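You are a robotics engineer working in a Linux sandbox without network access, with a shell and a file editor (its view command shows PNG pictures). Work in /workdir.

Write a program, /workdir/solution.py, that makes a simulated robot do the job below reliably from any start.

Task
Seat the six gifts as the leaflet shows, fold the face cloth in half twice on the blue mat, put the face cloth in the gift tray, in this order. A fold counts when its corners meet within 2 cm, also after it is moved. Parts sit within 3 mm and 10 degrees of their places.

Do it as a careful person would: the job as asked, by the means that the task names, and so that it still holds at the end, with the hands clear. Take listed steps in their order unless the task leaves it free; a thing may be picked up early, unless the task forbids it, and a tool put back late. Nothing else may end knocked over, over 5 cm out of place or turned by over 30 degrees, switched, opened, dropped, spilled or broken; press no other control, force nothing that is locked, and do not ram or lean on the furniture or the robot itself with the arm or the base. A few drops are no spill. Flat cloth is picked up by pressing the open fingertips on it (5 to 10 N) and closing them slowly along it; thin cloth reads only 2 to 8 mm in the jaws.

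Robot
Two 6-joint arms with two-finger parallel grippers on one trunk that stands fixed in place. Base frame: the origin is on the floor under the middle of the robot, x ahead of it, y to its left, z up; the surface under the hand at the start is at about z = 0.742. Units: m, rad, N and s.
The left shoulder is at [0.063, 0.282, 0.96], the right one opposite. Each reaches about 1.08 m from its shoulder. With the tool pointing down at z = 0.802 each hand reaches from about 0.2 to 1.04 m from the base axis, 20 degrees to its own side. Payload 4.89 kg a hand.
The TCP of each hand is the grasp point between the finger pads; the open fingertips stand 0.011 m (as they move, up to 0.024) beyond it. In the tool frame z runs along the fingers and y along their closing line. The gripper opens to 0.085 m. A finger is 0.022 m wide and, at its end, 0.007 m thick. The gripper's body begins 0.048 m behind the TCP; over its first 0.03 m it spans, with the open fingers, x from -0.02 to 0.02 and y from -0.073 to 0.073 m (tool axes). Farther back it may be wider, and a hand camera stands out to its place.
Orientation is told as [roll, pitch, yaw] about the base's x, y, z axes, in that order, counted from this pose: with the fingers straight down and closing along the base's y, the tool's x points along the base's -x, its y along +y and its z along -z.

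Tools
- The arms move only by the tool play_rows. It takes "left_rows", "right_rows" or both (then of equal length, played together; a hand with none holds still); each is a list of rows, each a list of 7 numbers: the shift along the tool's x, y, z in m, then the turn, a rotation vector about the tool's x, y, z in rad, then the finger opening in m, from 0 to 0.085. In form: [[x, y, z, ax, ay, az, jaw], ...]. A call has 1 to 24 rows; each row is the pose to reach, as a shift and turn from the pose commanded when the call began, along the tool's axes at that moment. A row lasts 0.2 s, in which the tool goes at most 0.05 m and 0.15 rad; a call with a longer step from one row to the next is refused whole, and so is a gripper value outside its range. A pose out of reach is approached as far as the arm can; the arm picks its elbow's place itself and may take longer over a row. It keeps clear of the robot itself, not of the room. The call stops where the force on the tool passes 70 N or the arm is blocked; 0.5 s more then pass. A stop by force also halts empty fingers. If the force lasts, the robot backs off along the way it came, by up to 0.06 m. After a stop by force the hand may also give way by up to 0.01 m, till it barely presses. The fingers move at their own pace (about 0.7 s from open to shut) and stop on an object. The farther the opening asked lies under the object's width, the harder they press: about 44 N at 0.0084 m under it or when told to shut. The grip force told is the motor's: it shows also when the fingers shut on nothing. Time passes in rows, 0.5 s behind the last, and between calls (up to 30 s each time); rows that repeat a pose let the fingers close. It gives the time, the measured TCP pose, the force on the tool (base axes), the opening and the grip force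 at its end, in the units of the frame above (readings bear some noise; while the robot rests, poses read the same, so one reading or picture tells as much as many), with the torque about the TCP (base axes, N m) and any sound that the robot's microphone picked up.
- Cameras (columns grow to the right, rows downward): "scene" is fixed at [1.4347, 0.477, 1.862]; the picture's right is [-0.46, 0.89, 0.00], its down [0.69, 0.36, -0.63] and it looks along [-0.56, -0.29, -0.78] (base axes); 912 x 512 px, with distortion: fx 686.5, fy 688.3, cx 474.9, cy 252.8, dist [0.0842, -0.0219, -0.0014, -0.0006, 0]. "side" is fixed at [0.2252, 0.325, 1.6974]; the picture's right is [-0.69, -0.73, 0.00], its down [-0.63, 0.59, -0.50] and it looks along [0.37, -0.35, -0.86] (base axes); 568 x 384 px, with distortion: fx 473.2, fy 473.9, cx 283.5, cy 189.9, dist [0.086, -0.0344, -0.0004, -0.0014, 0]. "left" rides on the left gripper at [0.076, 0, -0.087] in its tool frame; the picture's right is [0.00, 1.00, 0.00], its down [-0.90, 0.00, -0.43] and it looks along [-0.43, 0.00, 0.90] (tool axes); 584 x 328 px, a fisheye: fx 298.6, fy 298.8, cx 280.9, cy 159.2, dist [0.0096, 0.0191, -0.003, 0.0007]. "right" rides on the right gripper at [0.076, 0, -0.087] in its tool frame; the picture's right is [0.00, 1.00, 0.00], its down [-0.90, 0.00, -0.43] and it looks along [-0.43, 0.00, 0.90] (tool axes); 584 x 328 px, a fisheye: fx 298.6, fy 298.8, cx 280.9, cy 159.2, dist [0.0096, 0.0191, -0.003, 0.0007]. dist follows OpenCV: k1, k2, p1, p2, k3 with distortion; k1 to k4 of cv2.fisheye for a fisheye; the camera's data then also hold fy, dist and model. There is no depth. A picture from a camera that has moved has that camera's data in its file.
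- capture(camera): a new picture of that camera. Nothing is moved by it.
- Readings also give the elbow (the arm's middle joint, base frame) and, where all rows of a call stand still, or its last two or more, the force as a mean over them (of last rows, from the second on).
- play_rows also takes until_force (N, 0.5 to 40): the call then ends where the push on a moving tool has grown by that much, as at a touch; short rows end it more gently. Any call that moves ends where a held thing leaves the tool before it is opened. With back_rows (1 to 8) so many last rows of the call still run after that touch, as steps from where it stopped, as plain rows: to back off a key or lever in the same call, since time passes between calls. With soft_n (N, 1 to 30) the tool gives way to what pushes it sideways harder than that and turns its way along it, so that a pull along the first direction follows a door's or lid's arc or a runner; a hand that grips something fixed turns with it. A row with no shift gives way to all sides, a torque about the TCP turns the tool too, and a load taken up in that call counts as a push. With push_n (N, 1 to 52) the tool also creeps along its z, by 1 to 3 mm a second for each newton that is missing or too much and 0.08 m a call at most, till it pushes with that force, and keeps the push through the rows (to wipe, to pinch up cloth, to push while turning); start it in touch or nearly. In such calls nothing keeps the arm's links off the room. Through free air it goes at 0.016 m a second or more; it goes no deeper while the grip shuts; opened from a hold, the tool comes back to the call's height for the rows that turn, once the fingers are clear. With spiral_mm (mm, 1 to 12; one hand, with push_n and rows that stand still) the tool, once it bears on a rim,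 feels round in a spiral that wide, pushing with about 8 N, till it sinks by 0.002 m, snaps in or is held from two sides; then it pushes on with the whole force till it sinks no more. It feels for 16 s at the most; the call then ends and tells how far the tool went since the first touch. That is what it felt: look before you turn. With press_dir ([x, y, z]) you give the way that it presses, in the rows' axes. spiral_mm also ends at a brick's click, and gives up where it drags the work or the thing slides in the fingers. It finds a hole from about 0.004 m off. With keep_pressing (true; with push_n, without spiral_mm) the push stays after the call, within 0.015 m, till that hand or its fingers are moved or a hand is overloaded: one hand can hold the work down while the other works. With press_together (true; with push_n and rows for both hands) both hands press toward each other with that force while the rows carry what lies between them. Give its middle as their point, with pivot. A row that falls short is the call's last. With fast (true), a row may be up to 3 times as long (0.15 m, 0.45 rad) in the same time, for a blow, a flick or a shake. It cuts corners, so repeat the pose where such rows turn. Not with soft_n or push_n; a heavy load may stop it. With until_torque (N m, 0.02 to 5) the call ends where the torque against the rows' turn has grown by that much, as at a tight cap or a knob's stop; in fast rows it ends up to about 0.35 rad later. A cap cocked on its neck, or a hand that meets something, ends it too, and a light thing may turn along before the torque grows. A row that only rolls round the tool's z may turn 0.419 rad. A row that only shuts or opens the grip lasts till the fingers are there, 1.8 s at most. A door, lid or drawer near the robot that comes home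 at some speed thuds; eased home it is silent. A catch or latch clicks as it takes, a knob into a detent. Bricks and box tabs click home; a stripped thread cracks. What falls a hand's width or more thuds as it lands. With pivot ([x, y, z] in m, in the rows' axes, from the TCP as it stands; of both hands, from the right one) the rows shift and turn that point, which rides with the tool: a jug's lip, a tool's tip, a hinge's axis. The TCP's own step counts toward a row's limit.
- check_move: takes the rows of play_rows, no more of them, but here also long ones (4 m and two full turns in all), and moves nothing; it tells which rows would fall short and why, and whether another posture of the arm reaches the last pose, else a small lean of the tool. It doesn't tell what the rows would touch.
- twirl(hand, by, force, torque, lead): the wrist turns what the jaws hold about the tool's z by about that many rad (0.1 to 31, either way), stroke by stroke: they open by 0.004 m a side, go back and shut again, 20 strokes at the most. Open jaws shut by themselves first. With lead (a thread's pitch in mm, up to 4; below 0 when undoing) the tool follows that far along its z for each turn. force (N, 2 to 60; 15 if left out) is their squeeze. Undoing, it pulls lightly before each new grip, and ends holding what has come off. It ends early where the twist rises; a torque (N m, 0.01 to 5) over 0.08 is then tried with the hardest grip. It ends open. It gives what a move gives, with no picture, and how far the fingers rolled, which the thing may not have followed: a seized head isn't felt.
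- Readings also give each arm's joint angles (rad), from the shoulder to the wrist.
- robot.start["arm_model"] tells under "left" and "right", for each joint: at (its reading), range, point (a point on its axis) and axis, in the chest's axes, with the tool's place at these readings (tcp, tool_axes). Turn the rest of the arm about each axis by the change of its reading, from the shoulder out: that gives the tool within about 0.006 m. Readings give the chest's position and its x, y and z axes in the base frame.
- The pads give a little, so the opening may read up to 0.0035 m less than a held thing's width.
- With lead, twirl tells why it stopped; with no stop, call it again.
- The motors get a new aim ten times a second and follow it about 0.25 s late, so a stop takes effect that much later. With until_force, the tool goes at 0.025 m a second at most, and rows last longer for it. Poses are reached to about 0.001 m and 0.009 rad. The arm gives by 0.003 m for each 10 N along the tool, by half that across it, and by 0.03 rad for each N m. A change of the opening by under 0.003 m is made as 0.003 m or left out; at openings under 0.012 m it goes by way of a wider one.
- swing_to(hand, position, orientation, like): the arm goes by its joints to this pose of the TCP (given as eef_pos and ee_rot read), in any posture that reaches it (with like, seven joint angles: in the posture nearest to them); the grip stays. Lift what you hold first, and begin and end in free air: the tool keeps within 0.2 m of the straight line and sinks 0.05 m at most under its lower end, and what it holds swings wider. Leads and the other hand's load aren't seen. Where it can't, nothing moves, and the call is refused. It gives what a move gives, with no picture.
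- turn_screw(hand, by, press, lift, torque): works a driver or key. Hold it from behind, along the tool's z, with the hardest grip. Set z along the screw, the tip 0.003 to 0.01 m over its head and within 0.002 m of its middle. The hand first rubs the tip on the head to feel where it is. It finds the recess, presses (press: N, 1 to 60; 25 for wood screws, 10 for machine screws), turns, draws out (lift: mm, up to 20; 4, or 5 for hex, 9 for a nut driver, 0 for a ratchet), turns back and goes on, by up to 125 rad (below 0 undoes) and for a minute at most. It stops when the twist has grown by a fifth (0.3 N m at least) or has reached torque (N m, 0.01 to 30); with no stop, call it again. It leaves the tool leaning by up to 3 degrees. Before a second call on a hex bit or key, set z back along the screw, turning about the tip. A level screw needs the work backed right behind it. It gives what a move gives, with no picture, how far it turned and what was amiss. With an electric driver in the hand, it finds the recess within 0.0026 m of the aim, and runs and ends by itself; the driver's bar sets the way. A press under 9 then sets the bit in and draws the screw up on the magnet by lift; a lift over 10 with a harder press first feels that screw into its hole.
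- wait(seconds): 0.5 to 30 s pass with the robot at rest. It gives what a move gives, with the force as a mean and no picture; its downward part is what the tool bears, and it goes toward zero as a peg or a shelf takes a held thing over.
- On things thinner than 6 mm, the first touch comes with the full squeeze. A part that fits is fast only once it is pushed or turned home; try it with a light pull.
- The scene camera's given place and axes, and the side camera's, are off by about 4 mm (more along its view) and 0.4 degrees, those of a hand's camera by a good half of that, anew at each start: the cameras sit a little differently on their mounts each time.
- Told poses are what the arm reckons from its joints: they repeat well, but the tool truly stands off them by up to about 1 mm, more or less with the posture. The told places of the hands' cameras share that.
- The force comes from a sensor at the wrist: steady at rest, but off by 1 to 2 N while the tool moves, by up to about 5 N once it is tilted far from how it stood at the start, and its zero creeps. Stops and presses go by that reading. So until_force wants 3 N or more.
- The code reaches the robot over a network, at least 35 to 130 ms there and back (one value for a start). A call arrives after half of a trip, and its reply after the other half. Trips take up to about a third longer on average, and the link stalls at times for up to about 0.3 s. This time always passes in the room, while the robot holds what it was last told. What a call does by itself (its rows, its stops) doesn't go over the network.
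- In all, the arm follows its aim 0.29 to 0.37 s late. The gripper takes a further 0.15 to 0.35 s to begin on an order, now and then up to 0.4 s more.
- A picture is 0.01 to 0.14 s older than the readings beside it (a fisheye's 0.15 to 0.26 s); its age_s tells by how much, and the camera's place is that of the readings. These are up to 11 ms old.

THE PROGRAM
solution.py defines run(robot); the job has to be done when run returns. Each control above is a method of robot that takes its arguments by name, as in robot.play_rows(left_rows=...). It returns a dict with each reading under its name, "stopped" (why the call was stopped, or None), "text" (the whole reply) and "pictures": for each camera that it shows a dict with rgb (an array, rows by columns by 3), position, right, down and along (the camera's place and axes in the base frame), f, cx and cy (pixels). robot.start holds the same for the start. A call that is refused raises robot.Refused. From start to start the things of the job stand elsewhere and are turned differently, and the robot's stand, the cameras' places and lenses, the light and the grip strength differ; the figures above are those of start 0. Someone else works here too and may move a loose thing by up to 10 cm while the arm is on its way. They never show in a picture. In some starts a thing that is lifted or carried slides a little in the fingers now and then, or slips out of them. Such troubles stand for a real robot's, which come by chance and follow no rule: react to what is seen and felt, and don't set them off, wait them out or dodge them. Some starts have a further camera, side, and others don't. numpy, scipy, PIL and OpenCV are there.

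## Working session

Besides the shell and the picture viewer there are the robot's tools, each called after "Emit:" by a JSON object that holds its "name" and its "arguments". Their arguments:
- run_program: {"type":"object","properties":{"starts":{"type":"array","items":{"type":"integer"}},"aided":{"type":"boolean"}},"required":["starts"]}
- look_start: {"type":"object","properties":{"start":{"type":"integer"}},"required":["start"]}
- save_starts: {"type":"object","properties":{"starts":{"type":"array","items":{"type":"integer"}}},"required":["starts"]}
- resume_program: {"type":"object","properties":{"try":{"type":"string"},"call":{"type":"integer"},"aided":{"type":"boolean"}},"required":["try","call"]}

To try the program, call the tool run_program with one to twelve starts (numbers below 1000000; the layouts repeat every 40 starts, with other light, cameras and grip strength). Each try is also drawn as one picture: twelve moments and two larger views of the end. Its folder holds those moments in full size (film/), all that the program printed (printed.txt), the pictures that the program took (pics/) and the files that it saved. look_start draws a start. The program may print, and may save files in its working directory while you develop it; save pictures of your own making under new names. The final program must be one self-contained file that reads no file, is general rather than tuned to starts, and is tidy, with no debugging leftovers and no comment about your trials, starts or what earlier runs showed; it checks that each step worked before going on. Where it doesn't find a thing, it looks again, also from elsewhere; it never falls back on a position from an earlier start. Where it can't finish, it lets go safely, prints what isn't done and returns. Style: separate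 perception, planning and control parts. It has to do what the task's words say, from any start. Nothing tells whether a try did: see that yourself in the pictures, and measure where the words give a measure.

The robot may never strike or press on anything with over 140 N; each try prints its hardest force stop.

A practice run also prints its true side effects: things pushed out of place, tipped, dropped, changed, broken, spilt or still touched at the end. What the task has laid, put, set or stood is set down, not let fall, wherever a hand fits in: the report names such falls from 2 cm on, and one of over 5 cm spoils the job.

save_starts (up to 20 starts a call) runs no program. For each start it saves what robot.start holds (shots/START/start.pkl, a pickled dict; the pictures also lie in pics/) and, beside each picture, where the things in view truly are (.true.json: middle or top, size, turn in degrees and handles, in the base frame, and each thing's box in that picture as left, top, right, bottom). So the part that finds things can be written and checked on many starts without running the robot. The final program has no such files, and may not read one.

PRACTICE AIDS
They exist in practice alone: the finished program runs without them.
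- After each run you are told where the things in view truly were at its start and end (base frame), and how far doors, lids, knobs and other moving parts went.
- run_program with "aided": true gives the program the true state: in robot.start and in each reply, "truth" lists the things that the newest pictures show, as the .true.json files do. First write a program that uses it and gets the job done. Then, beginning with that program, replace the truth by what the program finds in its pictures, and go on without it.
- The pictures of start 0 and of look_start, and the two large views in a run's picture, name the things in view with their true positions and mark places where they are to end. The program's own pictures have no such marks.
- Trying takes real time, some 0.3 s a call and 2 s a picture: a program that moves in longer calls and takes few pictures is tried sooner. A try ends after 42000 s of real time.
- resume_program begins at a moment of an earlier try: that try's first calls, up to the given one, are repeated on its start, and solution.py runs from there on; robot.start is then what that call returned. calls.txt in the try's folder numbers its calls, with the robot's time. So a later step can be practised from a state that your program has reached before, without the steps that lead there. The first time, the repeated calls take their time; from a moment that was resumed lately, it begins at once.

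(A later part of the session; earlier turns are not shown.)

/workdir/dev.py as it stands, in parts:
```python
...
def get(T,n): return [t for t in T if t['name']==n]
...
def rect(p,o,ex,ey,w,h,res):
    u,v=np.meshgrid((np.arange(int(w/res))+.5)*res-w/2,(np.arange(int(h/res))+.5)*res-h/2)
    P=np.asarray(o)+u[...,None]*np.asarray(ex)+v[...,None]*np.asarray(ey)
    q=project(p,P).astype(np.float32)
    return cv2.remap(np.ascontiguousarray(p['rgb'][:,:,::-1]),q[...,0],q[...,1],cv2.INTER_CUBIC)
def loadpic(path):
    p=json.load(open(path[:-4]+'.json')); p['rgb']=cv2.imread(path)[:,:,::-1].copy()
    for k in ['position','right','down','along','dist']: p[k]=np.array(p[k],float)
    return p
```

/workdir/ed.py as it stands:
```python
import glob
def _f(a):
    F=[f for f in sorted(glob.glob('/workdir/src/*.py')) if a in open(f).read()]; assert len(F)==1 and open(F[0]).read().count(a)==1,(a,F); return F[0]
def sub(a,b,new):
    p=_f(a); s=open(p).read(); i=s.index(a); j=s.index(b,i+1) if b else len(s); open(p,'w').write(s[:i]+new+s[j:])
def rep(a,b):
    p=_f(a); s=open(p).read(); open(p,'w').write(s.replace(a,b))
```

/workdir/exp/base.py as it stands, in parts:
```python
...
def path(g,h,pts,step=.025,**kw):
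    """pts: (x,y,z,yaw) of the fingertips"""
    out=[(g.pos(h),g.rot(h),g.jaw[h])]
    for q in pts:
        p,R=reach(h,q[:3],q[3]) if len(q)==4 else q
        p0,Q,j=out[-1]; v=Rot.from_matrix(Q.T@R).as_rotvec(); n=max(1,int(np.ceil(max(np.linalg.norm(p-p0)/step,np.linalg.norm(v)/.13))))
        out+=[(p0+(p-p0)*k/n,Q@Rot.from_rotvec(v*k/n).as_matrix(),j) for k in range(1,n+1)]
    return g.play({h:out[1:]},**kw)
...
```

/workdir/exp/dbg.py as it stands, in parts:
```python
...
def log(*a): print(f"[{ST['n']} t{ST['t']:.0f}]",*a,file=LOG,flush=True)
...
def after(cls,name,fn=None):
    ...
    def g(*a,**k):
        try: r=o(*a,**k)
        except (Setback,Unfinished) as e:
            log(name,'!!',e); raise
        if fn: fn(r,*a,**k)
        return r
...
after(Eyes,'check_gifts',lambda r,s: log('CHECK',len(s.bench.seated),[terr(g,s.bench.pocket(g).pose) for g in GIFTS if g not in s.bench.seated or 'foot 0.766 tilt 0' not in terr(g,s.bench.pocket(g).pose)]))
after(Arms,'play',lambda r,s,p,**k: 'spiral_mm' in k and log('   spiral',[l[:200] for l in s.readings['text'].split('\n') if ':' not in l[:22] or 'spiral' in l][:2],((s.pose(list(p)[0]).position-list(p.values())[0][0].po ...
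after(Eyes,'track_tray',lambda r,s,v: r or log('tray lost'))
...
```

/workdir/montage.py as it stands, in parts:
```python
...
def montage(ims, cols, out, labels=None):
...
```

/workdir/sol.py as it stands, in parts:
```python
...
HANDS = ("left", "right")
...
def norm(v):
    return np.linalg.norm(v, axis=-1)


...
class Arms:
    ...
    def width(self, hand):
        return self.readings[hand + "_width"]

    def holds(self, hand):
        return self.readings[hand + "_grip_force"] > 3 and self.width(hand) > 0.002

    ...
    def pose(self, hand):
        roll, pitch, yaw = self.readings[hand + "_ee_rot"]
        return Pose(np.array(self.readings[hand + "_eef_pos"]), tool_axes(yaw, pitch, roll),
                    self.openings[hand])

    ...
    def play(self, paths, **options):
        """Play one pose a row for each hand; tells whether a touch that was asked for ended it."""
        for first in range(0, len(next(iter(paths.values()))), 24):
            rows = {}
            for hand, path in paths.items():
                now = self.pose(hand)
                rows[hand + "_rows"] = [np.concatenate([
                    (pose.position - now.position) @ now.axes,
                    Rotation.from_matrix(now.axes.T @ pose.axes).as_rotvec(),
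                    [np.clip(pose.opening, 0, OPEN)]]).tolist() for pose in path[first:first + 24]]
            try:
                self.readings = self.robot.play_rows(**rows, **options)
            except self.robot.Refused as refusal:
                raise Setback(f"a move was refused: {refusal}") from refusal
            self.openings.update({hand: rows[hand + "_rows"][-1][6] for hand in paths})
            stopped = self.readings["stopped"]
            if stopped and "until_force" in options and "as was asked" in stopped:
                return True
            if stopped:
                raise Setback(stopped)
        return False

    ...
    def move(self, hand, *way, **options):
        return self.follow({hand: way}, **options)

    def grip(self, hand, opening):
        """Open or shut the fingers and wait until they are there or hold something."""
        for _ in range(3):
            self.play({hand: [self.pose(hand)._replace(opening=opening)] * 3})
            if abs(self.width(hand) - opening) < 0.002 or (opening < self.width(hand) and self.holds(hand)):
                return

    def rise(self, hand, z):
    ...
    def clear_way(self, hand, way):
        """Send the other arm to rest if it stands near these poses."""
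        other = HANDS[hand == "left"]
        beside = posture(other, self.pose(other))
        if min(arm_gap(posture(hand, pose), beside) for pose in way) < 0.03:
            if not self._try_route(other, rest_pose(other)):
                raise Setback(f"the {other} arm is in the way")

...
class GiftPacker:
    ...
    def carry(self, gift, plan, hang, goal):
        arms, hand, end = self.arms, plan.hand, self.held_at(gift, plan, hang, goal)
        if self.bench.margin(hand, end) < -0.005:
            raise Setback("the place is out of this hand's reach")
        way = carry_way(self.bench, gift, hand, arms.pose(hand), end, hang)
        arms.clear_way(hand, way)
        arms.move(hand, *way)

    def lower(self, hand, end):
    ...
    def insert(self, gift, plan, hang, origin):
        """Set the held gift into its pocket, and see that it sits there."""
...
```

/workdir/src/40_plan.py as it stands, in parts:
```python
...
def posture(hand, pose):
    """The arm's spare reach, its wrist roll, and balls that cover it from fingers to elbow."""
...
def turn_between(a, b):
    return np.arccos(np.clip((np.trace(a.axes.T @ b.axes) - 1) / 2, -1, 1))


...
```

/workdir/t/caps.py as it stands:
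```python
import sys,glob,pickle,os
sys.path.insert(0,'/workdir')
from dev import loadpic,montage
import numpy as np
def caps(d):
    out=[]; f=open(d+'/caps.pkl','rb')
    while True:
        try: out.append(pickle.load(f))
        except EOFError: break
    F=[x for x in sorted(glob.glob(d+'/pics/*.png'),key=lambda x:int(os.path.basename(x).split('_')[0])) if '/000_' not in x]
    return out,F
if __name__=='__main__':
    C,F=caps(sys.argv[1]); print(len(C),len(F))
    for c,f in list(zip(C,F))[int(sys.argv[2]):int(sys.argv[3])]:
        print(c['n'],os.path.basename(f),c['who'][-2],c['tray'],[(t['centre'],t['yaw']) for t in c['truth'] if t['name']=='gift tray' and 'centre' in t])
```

Emit:
{"name": "run_program", "arguments": {"starts": [41,42,50,58,65,71], "aided": true}}

```text
start 41: the program ran to its end; ended at 868 s after 462 calls; force stops 0; side effects: none; picture: runs/022_start41/film.png
truly, at the start (base frame, m): gift tray middle [0.368, 0.004, 0.759], turned -171.0 degrees; face cream jar middle [0.558, -0.081, 0.76], turned 60.0 degrees; serum bottle middle [0.708, 0.085, 0.754], turned 97.0 degrees; eye cream pot middle [0.593, 0.104, 0.756], turned -176.0 degrees; lip balm pot middle [0.745, -0.14, 0.756], turned -174.0 degrees; guest soap middle [0.607, 0.002, 0.754], turned 160.0 degrees; guest soap middle [0.516, 0.036, 0.754], turned 63.0 degrees; face cloth middle [0.885, 0.034, 0.765], its own corners [[0.942, 0.079, 0.745], [0.849, -0.002, 0.748], [0.792, -0.042, 0.745], [0.95, 0.006, 0.762]], 24% lying open; blue mat top [0.619, 0.003, 0.742], turned -173.0 degrees; gift tray top [0.376, -0.048, 0.746], turned -171.0 degrees; gift leaflet middle [0.573, -0.351, 0.873], turned -173.0 degrees; boxed perfume middle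 [0.846, -0.563, 0.925], turned 104.0 degrees; boxed perfume middle [0.919, -0.553, 0.925], turned 101.0 degrees
truly, at the end (base frame, m): gift tray middle [0.371, -0.001, 0.759], turned -171.0 degrees; face cream jar middle [0.426, 0.097, 0.784], turned 88.0 degrees; serum bottle middle [0.372, 0.089, 0.778], turned -171.0 degrees; eye cream pot middle [0.33, 0.057, 0.78], turned -154.0 degrees; lip balm pot middle [0.323, 0.107, 0.78], turned -148.0 degrees; guest soap middle [0.286, 0.05, 0.778], turned -171.0 degrees; guest soap middle [0.277, 0.098, 0.778], turned 9.0 degrees; face cloth middle [0.885, 0.034, 0.765], its own corners [[0.942, 0.079, 0.745], [0.849, -0.002, 0.748], [0.792, -0.042, 0.745], [0.95, 0.006, 0.762]], 24% lying open; blue mat top [0.619, 0.003, 0.742], turned -173.0 degrees; gift tray top [0.379, -0.053, 0.746], turned -171.0 degrees

start 42: the program ran to its end; ended at 182 s after 97 calls; force stops 0; side effects: none; picture: runs/022_start42/film.png
truly, at the start (base frame, m): gift tray middle [0.445, -0.188, 0.759], turned 165.0 degrees; face cream jar middle [0.595, -0.355, 0.76], turned -42.0 degrees; serum bottle middle [0.625, -0.269, 0.754], turned -98.0 degrees; eye cream pot middle [0.739, -0.052, 0.756], turned 3.0 degrees; lip balm pot middle [0.679, -0.405, 0.756], turned 57.0 degrees; guest soap middle [0.678, -0.209, 0.754], turned 23.0 degrees; guest soap middle [0.721, -0.329, 0.754], turned 123.0 degrees; face cloth middle [0.925, -0.289, 0.767], its own corners [[1.0, -0.268, 0.745], [0.88, -0.298, 0.748], [0.806, -0.303, 0.745], [0.953, -0.346, 0.745]], 23% lying open; blue mat top [0.659, -0.224, 0.742], turned 167.0 degrees; gift tray top [0.431, -0.239, 0.746], turned 165.0 degrees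; gift leaflet middle [0.469, -0.519, 0.873], turned 167.0 degrees; boxed perfume middle [0.678, -0.833, 0.925], turned 84.0 degrees; boxed perfume middle [0.661, -0.904, 0.925], turned 81.0 degrees; boxed perfume middle [0.75, -0.849, 0.925], turned 81.0 degrees
truly, at the end (base frame, m): gift tray middle [0.446, -0.188, 0.759], turned 165.0 degrees; face cream jar middle [0.536, -0.122, 0.784], turned -58.0 degrees; serum bottle middle [0.483, -0.108, 0.778], turned 165.0 degrees; eye cream pot middle [0.431, -0.118, 0.78], turned 18.0 degrees; lip balm pot middle [0.674, -0.341, 0.756], turned -18.0 degrees; guest soap middle [0.678, -0.209, 0.754], turned 23.0 degrees; guest soap middle [0.721, -0.329, 0.754], turned 123.0 degrees; face cloth middle [0.925, -0.289, 0.767], its own corners [[1.0, -0.268, 0.745], [0.88, -0.298, 0.748], [0.806, -0.303, 0.745], [0.953, -0.346, 0.745]], 23% lying open; blue mat top [0.659, -0.224, 0.742], turned 167.0 degrees; gift tray top [0.431, -0.239, 0.746], turned 165.0 degrees; gift leaflet middle [0.469, -0.519, 0.873], turned 167.0 degrees
Not done: the lip balm pot is not seated (the lip balm pot is not where it was)

start 50: the program ran to its end; ended at 294 s after 155 calls; force stops 0; side effects: none; picture: runs/022_start50/film.png
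truly, at the start (base frame, m): gift tray middle [0.46, -0.222, 0.759], turned 170.0 degrees; face cream jar middle [0.688, -0.452, 0.76], turned 178.0 degrees; serum bottle middle [0.646, -0.182, 0.754], turned 110.0 degrees; eye cream pot middle [0.636, -0.101, 0.756], turned 70.0 degrees; lip balm pot middle [0.679, -0.302, 0.756], turned 89.0 degrees; guest soap middle [0.578, -0.447, 0.754], turned -135.0 degrees; guest soap middle [0.572, -0.019, 0.754], turned -33.0 degrees; face cloth middle [0.9, -0.325, 0.766], its own corners [[0.96, -0.298, 0.745], [0.855, -0.349, 0.746], [0.799, -0.379, 0.745], [0.945, -0.369, 0.78]], 24% lying open; blue mat top [0.662, -0.254, 0.742], turned 169.0 degrees; gift tray top [0.451, -0.274, 0.746], turned 170.0 degrees; gift leaflet middle [0.507, -0.583, 0.873], turned 170.0 degrees; boxed perfume middle [0.695, -0.863, 0.925], turned 85.0 degrees
truly, at the end (base frame, m): gift tray middle [0.456, -0.22, 0.759], turned 170.0 degrees; face cream jar middle [0.54, -0.146, 0.784], turned -163.0 degrees; serum bottle middle [0.487, -0.136, 0.778], turned 170.0 degrees; eye cream pot middle [0.435, -0.152, 0.78], turned 41.0 degrees; lip balm pot middle [0.62, -0.113, 0.756], turned 156.0 degrees; guest soap middle [0.578, -0.447, 0.754], turned -135.0 degrees; guest soap middle [0.572, -0.019, 0.754], turned -33.0 degrees; face cloth middle [0.9, -0.325, 0.766], its own corners [[0.96, -0.298, 0.745], [0.855, -0.349, 0.746], [0.799, -0.379, 0.745], [0.945, -0.369, 0.78]], 24% lying open; blue mat top [0.662, -0.254, 0.742], turned 169.0 degrees; gift tray top [0.446, -0.272, 0.746], turned 170.0 degrees
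Not done: the lip balm pot was not found

start 58: the program ran to its end; ended at 264 s after 123 calls; force stops 0; side effects: none; picture: runs/022_start58/film.png
truly, at the start (base frame, m): gift tray middle [0.568, -0.213, 0.759], turned -148.0 degrees; face cream jar middle [0.68, -0.029, 0.76], turned -173.0 degrees; serum bottle middle [0.772, 0.033, 0.754], turned 176.0 degrees; eye cream pot middle [0.943, -0.179, 0.756], turned 42.0 degrees; lip balm pot middle [0.713, 0.092, 0.756], turned 53.0 degrees; guest soap middle [0.661, 0.037, 0.754], turned -56.0 degrees; guest soap middle [0.837, -0.088, 0.754], turned 128.0 degrees; face cloth middle [0.963, 0.094, 0.768], its own corners [[0.992, 0.162, 0.745], [0.937, 0.051, 0.745], [0.91, -0.001, 0.745], [1.019, 0.068, 0.747]], 22% lying open; blue mat top [0.791, -0.09, 0.742], turned -145.0 degrees; gift tray top [0.596, -0.257, 0.746], turned -148.0 degrees; gift leaflet middle [0.894, -0.445, 0.873], turned -142.0 degrees
truly, at the end (base frame, m): gift tray middle [0.567, -0.212, 0.759], turned -149.0 degrees; face cream jar middle [0.581, -0.1, 0.784], turned -171.0 degrees; serum bottle middle [0.535, -0.129, 0.778], turned -148.0 degrees; eye cream pot middle [0.507, -0.174, 0.78], turned 13.0 degrees; lip balm pot middle [0.481, -0.131, 0.78], turned 52.0 degrees; guest soap middle [0.469, -0.198, 0.778], turned -149.0 degrees; guest soap middle [0.442, -0.156, 0.778], turned -148.0 degrees; face cloth middle [0.963, 0.094, 0.768], its own corners [[0.992, 0.162, 0.745], [0.937, 0.051, 0.745], [0.91, -0.001, 0.745], [1.019, 0.068, 0.747]], 22% lying open; blue mat top [0.791, -0.09, 0.742], turned -145.0 degrees; gift tray top [0.595, -0.257, 0.746], turned -149.0 degrees

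start 65: the program ran to its end; ended at 245 s after 117 calls; force stops 0; side effects: none; picture: runs/022_start65/film.png
truly, at the start (base frame, m): gift tray middle [0.544, -0.135, 0.759], turned -10.0 degrees; face cream jar middle [0.722, -0.134, 0.76], turned -15.0 degrees; serum bottle middle [0.87, -0.116, 0.754], turned 129.0 degrees; eye cream pot middle [0.806, -0.263, 0.756], turned 47.0 degrees; lip balm pot middle [0.739, 0.004, 0.756], turned 23.0 degrees; guest soap middle [0.876, -0.381, 0.754], turned 38.0 degrees; guest soap middle [0.707, -0.363, 0.754], turned -161.0 degrees; face cloth middle [1.012, -0.177, 0.769], its own corners [[1.08, -0.141, 0.745], [0.971, -0.2, 0.748], [0.911, -0.217, 0.745], [1.057, -0.225, 0.745]], 21% lying open; blue mat top [0.783, -0.187, 0.742], turned 174.0 degrees; gift tray top [0.553, -0.083, 0.746], turned -10.0 degrees; gift leaflet middle [0.651, -0.512, 0.873], turned 171.0 degrees
truly, at the end (base frame, m): gift tray middle [0.544, -0.135, 0.759], turned -10.0 degrees; face cream jar middle [0.46, -0.211, 0.784], turned -20.0 degrees; serum bottle middle [0.514, -0.219, 0.778], turned -10.0 degrees; eye cream pot middle [0.564, -0.203, 0.78], turned 38.0 degrees; lip balm pot middle [0.557, -0.253, 0.78], turned 14.0 degrees; guest soap middle [0.876, -0.381, 0.754], turned 38.0 degrees; guest soap middle [0.707, -0.363, 0.754], turned -161.0 degrees; face cloth middle [1.012, -0.177, 0.769], its own corners [[1.08, -0.141, 0.745], [0.971, -0.2, 0.748], [0.911, -0.217, 0.745], [1.057, -0.225, 0.745]], 21% lying open; blue mat top [0.783, -0.187, 0.742], turned 174.0 degrees; gift tray top [0.553, -0.083, 0.746], turned -10.0 degrees; gift leaflet middle [0.651, -0.512, 0.873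], turned 171.0 degrees; label feeder middle [1.287, -0.362, 0.777], turned 174.0 degrees; address label middle [1.292, -0.319, 0.815], turned 174.0 degrees; boxed perfume middle [0.873, -0.79, 0.925], turned 91.0 degrees; boxed perfume middle [0.947, -0.797, 0.925], turned 88.0 degrees
Not done: the honey soap is not seated (the right hand fell short)

start 71: the program ran to its end; ended at 241 s after 104 calls; force stops 0; side effects: none; picture: runs/022_start71/film.png
truly, at the start (base frame, m): gift tray middle [0.518, -0.012, 0.759], turned -170.0 degrees; face cream jar middle [0.699, 0.188, 0.76], turned 75.0 degrees; serum bottle middle [0.709, -0.016, 0.754], turned 22.0 degrees; eye cream pot middle [0.886, -0.011, 0.756], turned -173.0 degrees; lip balm pot middle [0.827, 0.045, 0.756], turned -17.0 degrees; guest soap middle [0.711, 0.085, 0.754], turned 38.0 degrees; guest soap middle [0.84, 0.193, 0.754], turned -15.0 degrees; face cloth middle [0.949, 0.132, 0.768], its own corners [[1.011, 0.189, 0.745], [0.92, 0.094, 0.747], [0.854, 0.055, 0.745], [1.003, 0.099, 0.757]], 24% lying open; blue mat top [0.771, 0.034, 0.742], turned -168.0 degrees; gift tray top [0.528, -0.065, 0.746], turned -170.0 degrees; gift leaflet middle [0.717, -0.319, 0.873], turned -168.0 degrees
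truly, at the end (base frame, m): gift tray middle [0.518, -0.011, 0.759], turned -170.0 degrees; face cream jar middle [0.571, 0.087, 0.784], turned 87.0 degrees; serum bottle middle [0.518, 0.079, 0.778], turned -169.0 degrees; eye cream pot middle [0.476, 0.046, 0.78], turned 167.0 degrees; lip balm pot middle [0.467, 0.096, 0.78], turned -6.0 degrees; guest soap middle [0.431, 0.038, 0.778], turned 10.0 degrees; guest soap middle [0.422, 0.086, 0.778], turned 10.0 degrees; face cloth middle [0.949, 0.132, 0.768], its own corners [[1.011, 0.189, 0.745], [0.92, 0.094, 0.747], [0.854, 0.055, 0.745], [1.003, 0.099, 0.757]], 24% lying open; blue mat top [0.771, 0.034, 0.742], turned -168.0 degrees; gift tray top [0.527, -0.063, 0.746], turned -170.0 degrees; gift leaflet middle [0.717, -0.319, 0.873], turned -168.0 degrees
```

```bash
cd /workdir && for s in 41 42 50 65; do echo == $s; cat runs/022_start$s/log.txt | grep -v "play !!\|approach !!\|travel !!" | cut -d']' -f2- | uniq -c | cut -c6-200 | sed 's/0deg foot 0.742 tilt 0//' | head -$([ $s = 41 ] && echo 44 || echo 26); done; grep -h "CHECK" runs/022*/log.txt | cut -c1-300
```

```text
== 41
 1  calibrate !! the tray has moved
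 1  seat !! the tray has moved
 1  mount right [ 1.6  0.2 -0.4 -0.3  0.6 -1.8] tray [0.3678 0.004  3.2954] [[0.368, 0.004, 0.759]]
 1  face cream jar right [0.    0.    3.142 0.02 ]  err [0. 0.] 
 1     touch 7.1 [-0.2 -0.6  0.5]
 1  STOP stopped in row 3 (right hand): it sank and bears again, or is held from two sides; the commanded pose is now the measured one
 1  seat !! stopped in row 3 (right hand): it sank and bears again, or is held from two sides; the commanded pose is now the measured one
 1  mount left [ 1.  -2.1 -3.2 -0.1 -3.3 -1.5] tray [0.3682 0.0034 3.2993] [[0.368, 0.004, 0.759]]
 1  face cream jar left [0.   0.   0.   0.02] Spot(pose=array([ 0.3334, -0.2051,  0.    ]), foot=0.742) err [-3.4 -0.6] 0deg foot 0.766 tilt 0
 1     touch 6.1 [-0.4  0.3  0.6]
 1  face cream jar left [0.    0.    3.142 0.02 ]  err [-0.5 -0. ] 
 1     touch 7.7 [-1.1 -0.4 -0.7]
 1  STOP stopped in row 3 (left hand): it sank and bears again, or is held from two sides; the commanded pose is now the measured one
 1  seat !! stopped in row 3 (left hand): it sank and bears again, or is held from two sides; the commanded pose is now the measured one
 1  face cream jar left [0.   0.   0.   0.02] Spot(pose=array([ 0.3334, -0.2051,  0.    ]), foot=0.742) err [-2.8 -0.6] 0deg foot 0.766 tilt 0
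 1     touch 6.0 [-0.8  0.3  0.6]
 1  face cream jar left [0.    0.    3.142 0.02 ]  err [-0.5  0.1] 
 1     touch -0.3 [-0.5 -0.2  0.2]
 1     seated err [-0.6  0.2] 0deg foot 0.766 tilt 0
 1  serum bottle left [4.712 0.    0.    0.02 ]  err [ 0.9 -0.7] 
 1     touch 8.6 [-1.4  0.3  0.5]
 1  STOP stopped in row 3 (left hand): it sank and bears again, or is held from two sides; the commanded pose is now the measured one
 1  seat !! stopped in row 3 (left hand): it sank and bears again, or is held from two sides; the commanded pose is now the measured one
 1  serum bottle left [4.712 0.    0.    0.011] Spot(pose=array([ 0.561 , -0.0947,  3.3011]), foot=0.742) err [-0.1 -1.9] -0deg foot 0.766 tilt 0
 1  seat !! a finger met something
 1  serum bottle left [4.712 0.    0.    0.011] Spot(pose=array([ 0.561 , -0.0947,  3.2947]), foot=0.742) err [-0.1 -2.2] -0deg foot 0.766 tilt 0
 1  seat !! a finger met something
 1  serum bottle left [4.712 0.    0.    0.01 ] Spot(pose=array([ 0.561 , -0.0947,  3.2963]), foot=0.742) err [ 0.  -1.9] 0deg foot 0.766 tilt 0
 1     touch 6.0 [-0.8 -0.4 -0.2]
 1  serum bottle left [4.712 0.    0.    0.02 ]  err [-0.6 -0.2] 
 1     touch 0.1 [-0.5 -0.5  0.5]
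 1     seated err [ 0.1 -0.4] -0deg foot 0.766 tilt 0
 1  eye cream pot right [0.    0.    3.142 0.02 ]  err [0.4 1.1] 
 1  seat !! the eye cream pot is not in the fingers
 1  eye cream pot right [0.    0.    3.142 0.02 ]  err [-0.1  0.4] 
 1     touch 7.3 [-0.1 -0.7  0.8]
 1  STOP stopped in row 3 (right hand): it sank and bears again, or is held from two sides; the commanded pose is now the measured one
 1  seat !! stopped in row 3 (right hand): it sank and bears again, or is held from two sides; the commanded pose is now the measured one
 1  eye cream pot left [0.   0.   0.   0.02] Spot(pose=array([ 0.3334, -0.2051,  0.    ]), foot=0.742) err [-3.5 -0.5] 0deg foot 0.766 tilt 0
 1     touch 6.3 [-0.8 -0.1  0.1]
 1  eye cream pot left [0.    0.    3.142 0.02 ]  err [-0.7 -0.4] 
 1     touch 7.9 [-1.2 -0.2  0.5]
 1  STOP stopped in row 3 (left hand): it sank and bears again, or is held from two sides; the commanded pose is now the measured one
 1  seat !! stopped in row 3 (left hand): it sank and bears again, or is held from two sides; the commanded pose is now the measured one
== 42
 1  mount right [-0.   1.2 -1.7 -0.5  2.6  1.3] tray [ 0.4454 -0.1879  2.8712] [[0.445, -0.188, 0.759]]
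 1  face cream jar right [0.    0.    3.142 0.02 ]  err [-0.7  0.2] 
 1     touch -0.1 [0.4 0.  1.3]
 1     seated err [ 0.8 -0.2] 0deg foot 0.766 tilt 0
 1  serum bottle right [1.571 0.    0.    0.02 ]  err [-0.4 -0.3] 
 1     touch -0.2 [-0.1 -0.7  1.2]
 1     seated err [0.7 1.4] -0deg foot 0.766 tilt 0
 1  eye cream pot right [ 4.189  0.    -2.618  0.02 ]  err [-0.4  0.2] 
 1     touch -0.1 [ 0.6 -0.8 -0.2]
 1     seated err [0.7 0.1] 0deg foot 0.766 tilt 0
 1  lip balm pot right [ 4.189 -0.2   -2.618  0.02 ]  err [-0.2  0.9] 
 1  STOP stopped in row 5 (right hand): the held thing left the tool; the commanded pose is now the measured one
 1  seat !! stopped in row 5 (right hand): the held thing left the tool; the commanded pose is now the measured one
 6  seat !! the lip balm pot is not where it was
 1  real 236
== 50
 1  mount right [-1.6  1.6  5.6  0.5  1.7  0.5] tray [ 0.4593 -0.2228  2.9712] [[0.46, -0.222, 0.759]]
 1  face cream jar right [1.047 0.2   3.665 0.02 ]  err [-1.4 -0.6] 
 1     touch -0.1 [-0.6 -0.4  0.6]
 1     seated err [ 0.1 -1.7] 0deg foot 0.766 tilt 0
 1  serum bottle right [4.712 0.    0.    0.02 ]  err [-0.7 -0.6] -
 1  STOP stopped in row 5 (right hand): the held thing left the tool; the commanded pose is now the measured one
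 1  seat !! stopped in row 5 (right hand): the held thing left the tool; the commanded pose is now the measured one
 1  serum bottle right [4.712 0.    0.    0.02 ]  err [ 0.4 -0.2] -1deg foot 0.742 tilt 0
 1     touch 0.0 [0.5 0.  0.3]
 1     seated err [-0.  -0.1] 0deg foot 0.766 tilt 0
 1  eye cream pot right [1.571 0.    3.142 0.02 ]  err [-0.3 -1.3] 
 1     touch 6.6 [ 0.4 -0.6 -0.4]
 1  STOP stopped in row 3 (right hand): it sank and bears again, or is held from two sides; the commanded pose is now the measured one
 1  seat !! stopped in row 3 (right hand): it sank and bears again, or is held from two sides; the commanded pose is now the measured one
 1  eye cream pot right [0.   0.   0.   0.02] Spot(pose=array([ 0.6578, -0.0902,  0.    ]), foot=0.742) err [-4.2  0. ] 0deg foot 0.766 tilt 0
 1     touch 6.1 [ 0.1 -0.2  0.1]
 1  eye cream pot right [0.    0.    3.142 0.02 ]  err [-0.8 -1.3] 
 1     touch 8.3 [-0.5 -0.2  0.2]
 1  STOP stopped in row 3 (right hand): it sank and bears again, or is held from two sides; the commanded pose is now the measured one
 1  seat !! stopped in row 3 (right hand): it sank and bears again, or is held from two sides; the commanded pose is now the measured one
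 1  eye cream pot right [0.   0.   0.   0.02] Spot(pose=array([ 0.6578, -0.0902,  0.    ]), foot=0.742) err [-3.9 -0.5] 0deg foot 0.766 tilt 0
 1     touch 6.1 [ 0.1 -0.3  0.1]
 1  eye cream pot right [0.    0.    3.142 0.02 ]  err [-1.4 -0.1] 
 1     touch 0.1 [-0.5  0.1  0.8]
 1     seated err [-0.5  0.6] 0deg foot 0.766 tilt 0
 1  lip balm pot right [0.    0.    3.142 0.02 ]  err [-0.7  0.1] 
== 65
 1  mount left [ 0.9 -0.7  0.9 -0.3  1.  -2. ] tray [ 0.5437 -0.1351  6.1165] [[0.544, -0.135, 0.759]]
 1  face cream jar left [0.   0.   0.   0.02]  err [-0.2  0.1] 
 1  seat !! the face cream jar is not in the fingers
 1  face cream jar left [0.   0.   0.   0.02]  err [-0.7  0.1] 
 1     touch 6.3 [ 0.1 -0.4 -0.4]
 1     seated err [-1.3  0.1] 0deg foot 0.766 tilt 0
 1  mount right [-3.3  0.9  4.  -3.7  3.4  1. ] tray [ 0.544  -0.1346  6.1186] [[0.544, -0.135, 0.759]]
 1  serum bottle right [4.712 0.    0.    0.02 ]  err [0.7 0.9] -
 1     touch 2.0 [-0.3 -0.1  0.6]
 1     seated err [-0.1 -0.2] 0deg foot 0.766 tilt 0
 1  eye cream pot right [4.712 0.    0.    0.02 ]  err [0.2 1. ] 
 1     touch -0.4 [-0.2  1.2  1.4]
 1     seated err [0.5 0.4] 0deg foot 0.766 tilt 0
 1  lip balm pot left [0.   0.   0.   0.02]  err [-0.1  0. ] 
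 1     touch 1.8 [ 0.2 -0.8  1.5]
 1     seated err [-1.4 -0.5] 0deg foot 0.766 tilt 0
 1  honey soap right [0.   0.2  0.   0.02]  err [-0.2 -0.2] 
 1  seat !! the honey soap is not in the fingers
 6  seat !! the right hand fell short
 1  real 286
[462 t867] CHECK 6 []
[123 t264] CHECK 6 []
[104 t240] CHECK 6 []
```

```bash
cd /workdir && python - <<'E'
import sys
sys.path.insert(0,'/workdir/t')
from caps import *
import cv2
ims=[];L=[]
for d,nm,who in (('runs/022_start42','lip balm pot','approach'),('runs/022_start50','lip balm pot','look_at')):
    C,F=caps(d)
    k=[i for i,c in enumerate(C) if c['who'][-2]==who]
    for i in (k[-1],k[-5] if who=='look_at' else k[-1]-1, k[-2]):
        print(F[i],[t for t in C[i]['truth'] if t['name']==nm]); ims.append(cv2.resize(cv2.imread(F[i]),(584,328))); L.append(F[i][-13:])
montage(ims,3,'v/m0.png',L)
E
tail -8 runs/022_start50/log.txt | cut -c1-150; grep -n "" runs/022_start65/calls.txt | sed -n 88,100p
```

```text
runs/022_start42/pics/108_right.png [{'name': 'lip balm pot', 'centre': [0.674, -0.341, 0.756], 'size': [0.028, 0.028, 0.028], 'yaw': -18.0, 'tilt': 90, 'foot_top_z': [0.739, 0.773]}]
runs/022_start42/pics/106_scene.png [{'name': 'lip balm pot', 'centre': [0.674, -0.341, 0.756], 'size': [0.028, 0.028, 0.028], 'yaw': -18.0, 'tilt': 90, 'foot_top_z': [0.739, 0.773]}]
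runs/022_start42/pics/102_right.png [{'name': 'lip balm pot', 'centre': [0.674, -0.341, 0.756], 'size': [0.028, 0.028, 0.028], 'yaw': -18.0, 'tilt': 90, 'foot_top_z': [0.739, 0.773]}]
runs/022_start50/pics/179_right.png [{'name': 'lip balm pot', 'centre': [0.62, -0.113, 0.756], 'size': [0.028, 0.028, 0.028], 'yaw': 156.0, 'tilt': 180, 'foot_top_z': [0.742, 0.77]}]
runs/022_start50/pics/170_right.png [{'name': 'lip balm pot', 'centre': [0.62, -0.113, 0.756], 'size': [0.028, 0.028, 0.028], 'yaw': 156.0, 'tilt': 180, 'foot_top_z': [0.742, 0.77]}]
runs/022_start50/pics/176_right.png [{'name': 'lip balm pot', 'centre': [0.62, -0.113, 0.756], 'size': [0.028, 0.028, 0.028], 'yaw': 156.0, 'tilt': 180, 'foot_top_z': [0.742, 0.77]}]
[125 t252] seat !! stopped in row 3 (right hand): it sank and bears again, or is held from two sides; the commanded pose is now the measured one
[134 t262] lip balm pot right [0.   0.   0.   0.02] Spot(pose=array([ 0.6578, -0.0902,  0.    ]), foot=0.742) err [-3.3 -0.5] 0deg foot 0.766 tilt 0
[138 t270] STOP stopped in row 10 (right hand): the held thing left the tool; the commanded pose is now the measured one
[138 t270] play !! stopped in row 10 (right hand): the held thing left the tool; the commanded pose is now the measured one
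[138 t270] seat !! stopped in row 10 (right hand): the held thing left the tool; the commanded pose is now the measured one
[153 t291] find_gift !! the lip balm pot was not found
[153 t291] seat !! the lip balm pot was not found
[155 t294] real 354
88:88 197.1 s play_rows
89:89 198.5 s play_rows
90:90 200.3 s play_rows
91:91 201.8 s play_rows
92:92 202.2 s capture
93:93 205.2 s play_rows
94:94 206.6 s play_rows
95:95 208.4 s play_rows
96:96 208.8 s capture
97:97 211.8 s play_rows
98:98 213.2 s play_rows
99:99 215.1 s play_rows
100:100 215.5 s capture
```

View /workdir/v/m0.png

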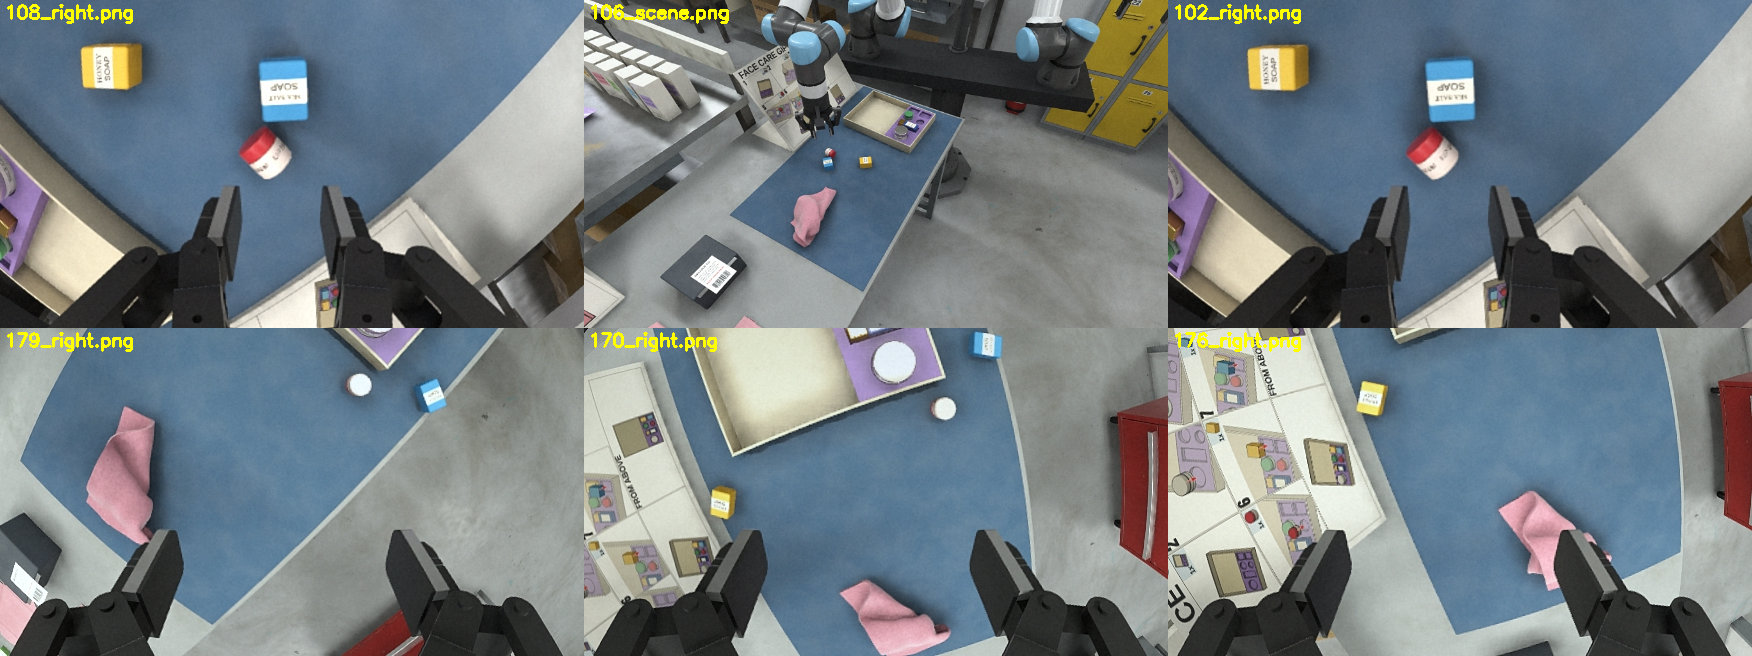

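```bash
cd /workdir && python - <<'E'
from ed import *
rep('''            if stopped and "until_force" in options and "as was asked" in stopped:
''','''            if stopped and ("spiral_mm" in options or "as was asked" in stopped):
''')
rep('''            if abs(self.width(hand) - opening) < 0.002 or (opening < self.width(hand) and self.holds(hand)):
                return
''','''            if abs(self.width(hand) - opening) < 0.002 or abs(self.width(hand) - before) < 0.0005:
                return
''')
rep('''        for _ in range(3):
            self.play({hand: [self.pose(hand)._replace(opening=opening)] * 3})
''','''        for _ in range(3):
            before = self.width(hand)
            self.play({hand: [self.pose(hand)._replace(opening=opening)] * 2})
''')
rep('''        arms.clear_way(hand, way)
        arms.move(hand, *way)
''','''        arms.clear_way(hand, way)
        arms.move(hand, *way, step=0.016, turn=0.1)
''')
s=open('/workdir/exp/dbg.py').read()
s=s.replace("log(name,'!!',e); raise","""A=ST['arms']; getattr(e,'logged',0) or log(name,'!!',str(e)[:70],*([[(A.width(h),A.readings[h+'_grip_force']) for h in HANDS]] if 'fingers' in str(e) else [a[2].position,A.pose(a[1]).position,turn_between(a[2],A.pose(a[1])),A.readings[a[1]+'_joint angles'],posture(a[1],a[2])[:2]] if 'short' in str(e) else [])); e.logged=1; raise""")
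open('/workdir/exp/dbg.py','w').write(s)
E
python - <<'E'
import sys,glob
sys.path.insert(0,'/workdir/t')
from caps import *; from dev import *
ims=[];L=[]
for d in sorted(glob.glob('runs/021*')):
    C,F=caps(d); c=C[0]; p=loadpic(F[0]); t=get(c['truth'],'face cloth')[0]
    if not ims: print(t)
    K=np.array(t['corners']); o=np.array([*t['centre'][:2],.755]); ex=np.array([*(K[0]-K[2])[:2],0]); ex/=np.linalg.norm(ex); ey=np.array([ex[1],-ex[0],0])
    best=None
    for q in [p]+[loadpic(x) for x in glob.glob(d+'/pics/000_[lr]*.png')]:
        im=rect(q,o,ex,ey,.29,.19,.00067); 
        sc=np.cos(np.arctan2(np.linalg.norm((q['position']-o)[:2]),(q['position']-o)[2]))/np.linalg.norm(q['position']-o)*((im.max(2)>60).mean()>.95)
        if best is None or sc>best[0]: best=(sc,im,q)
    im,q=best[1].copy(),best[2]
    for i,k in enumerate(K):
        k=q['position']+(k-q['position'])*(.755-q['position'][2])/(k[2]-q['position'][2])
        u=(int(((k-o)@ex+.145)/.00067),int(((k-o)@ey+.095)/.00067)); cv2.circle(im,u,3,(0,255,0),-1); cv2.putText(im,f"{i}:{(K[i,2]-.742)*1000:.0f}",u,0,.45,(0,0,0),1)
    ims.append(im); L.append(d[-2:])
montage(ims,4,'v/m0.png',L)
E
```

```text
{'name': 'face cloth', 'centre': [0.885, 0.034, 0.765], 'corners': [[0.792, -0.042, 0.745], [0.957, 0.034, 0.745], [0.914, 0.111, 0.761], [0.777, 0.001, 0.749]], 'top_z': 0.8, 'own_corners': [[0.942, 0.079, 0.745], [0.849, -0.002, 0.748], [0.792, -0.042, 0.745], [0.95, 0.006, 0.762]], 'lies_open': 0.24}
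```

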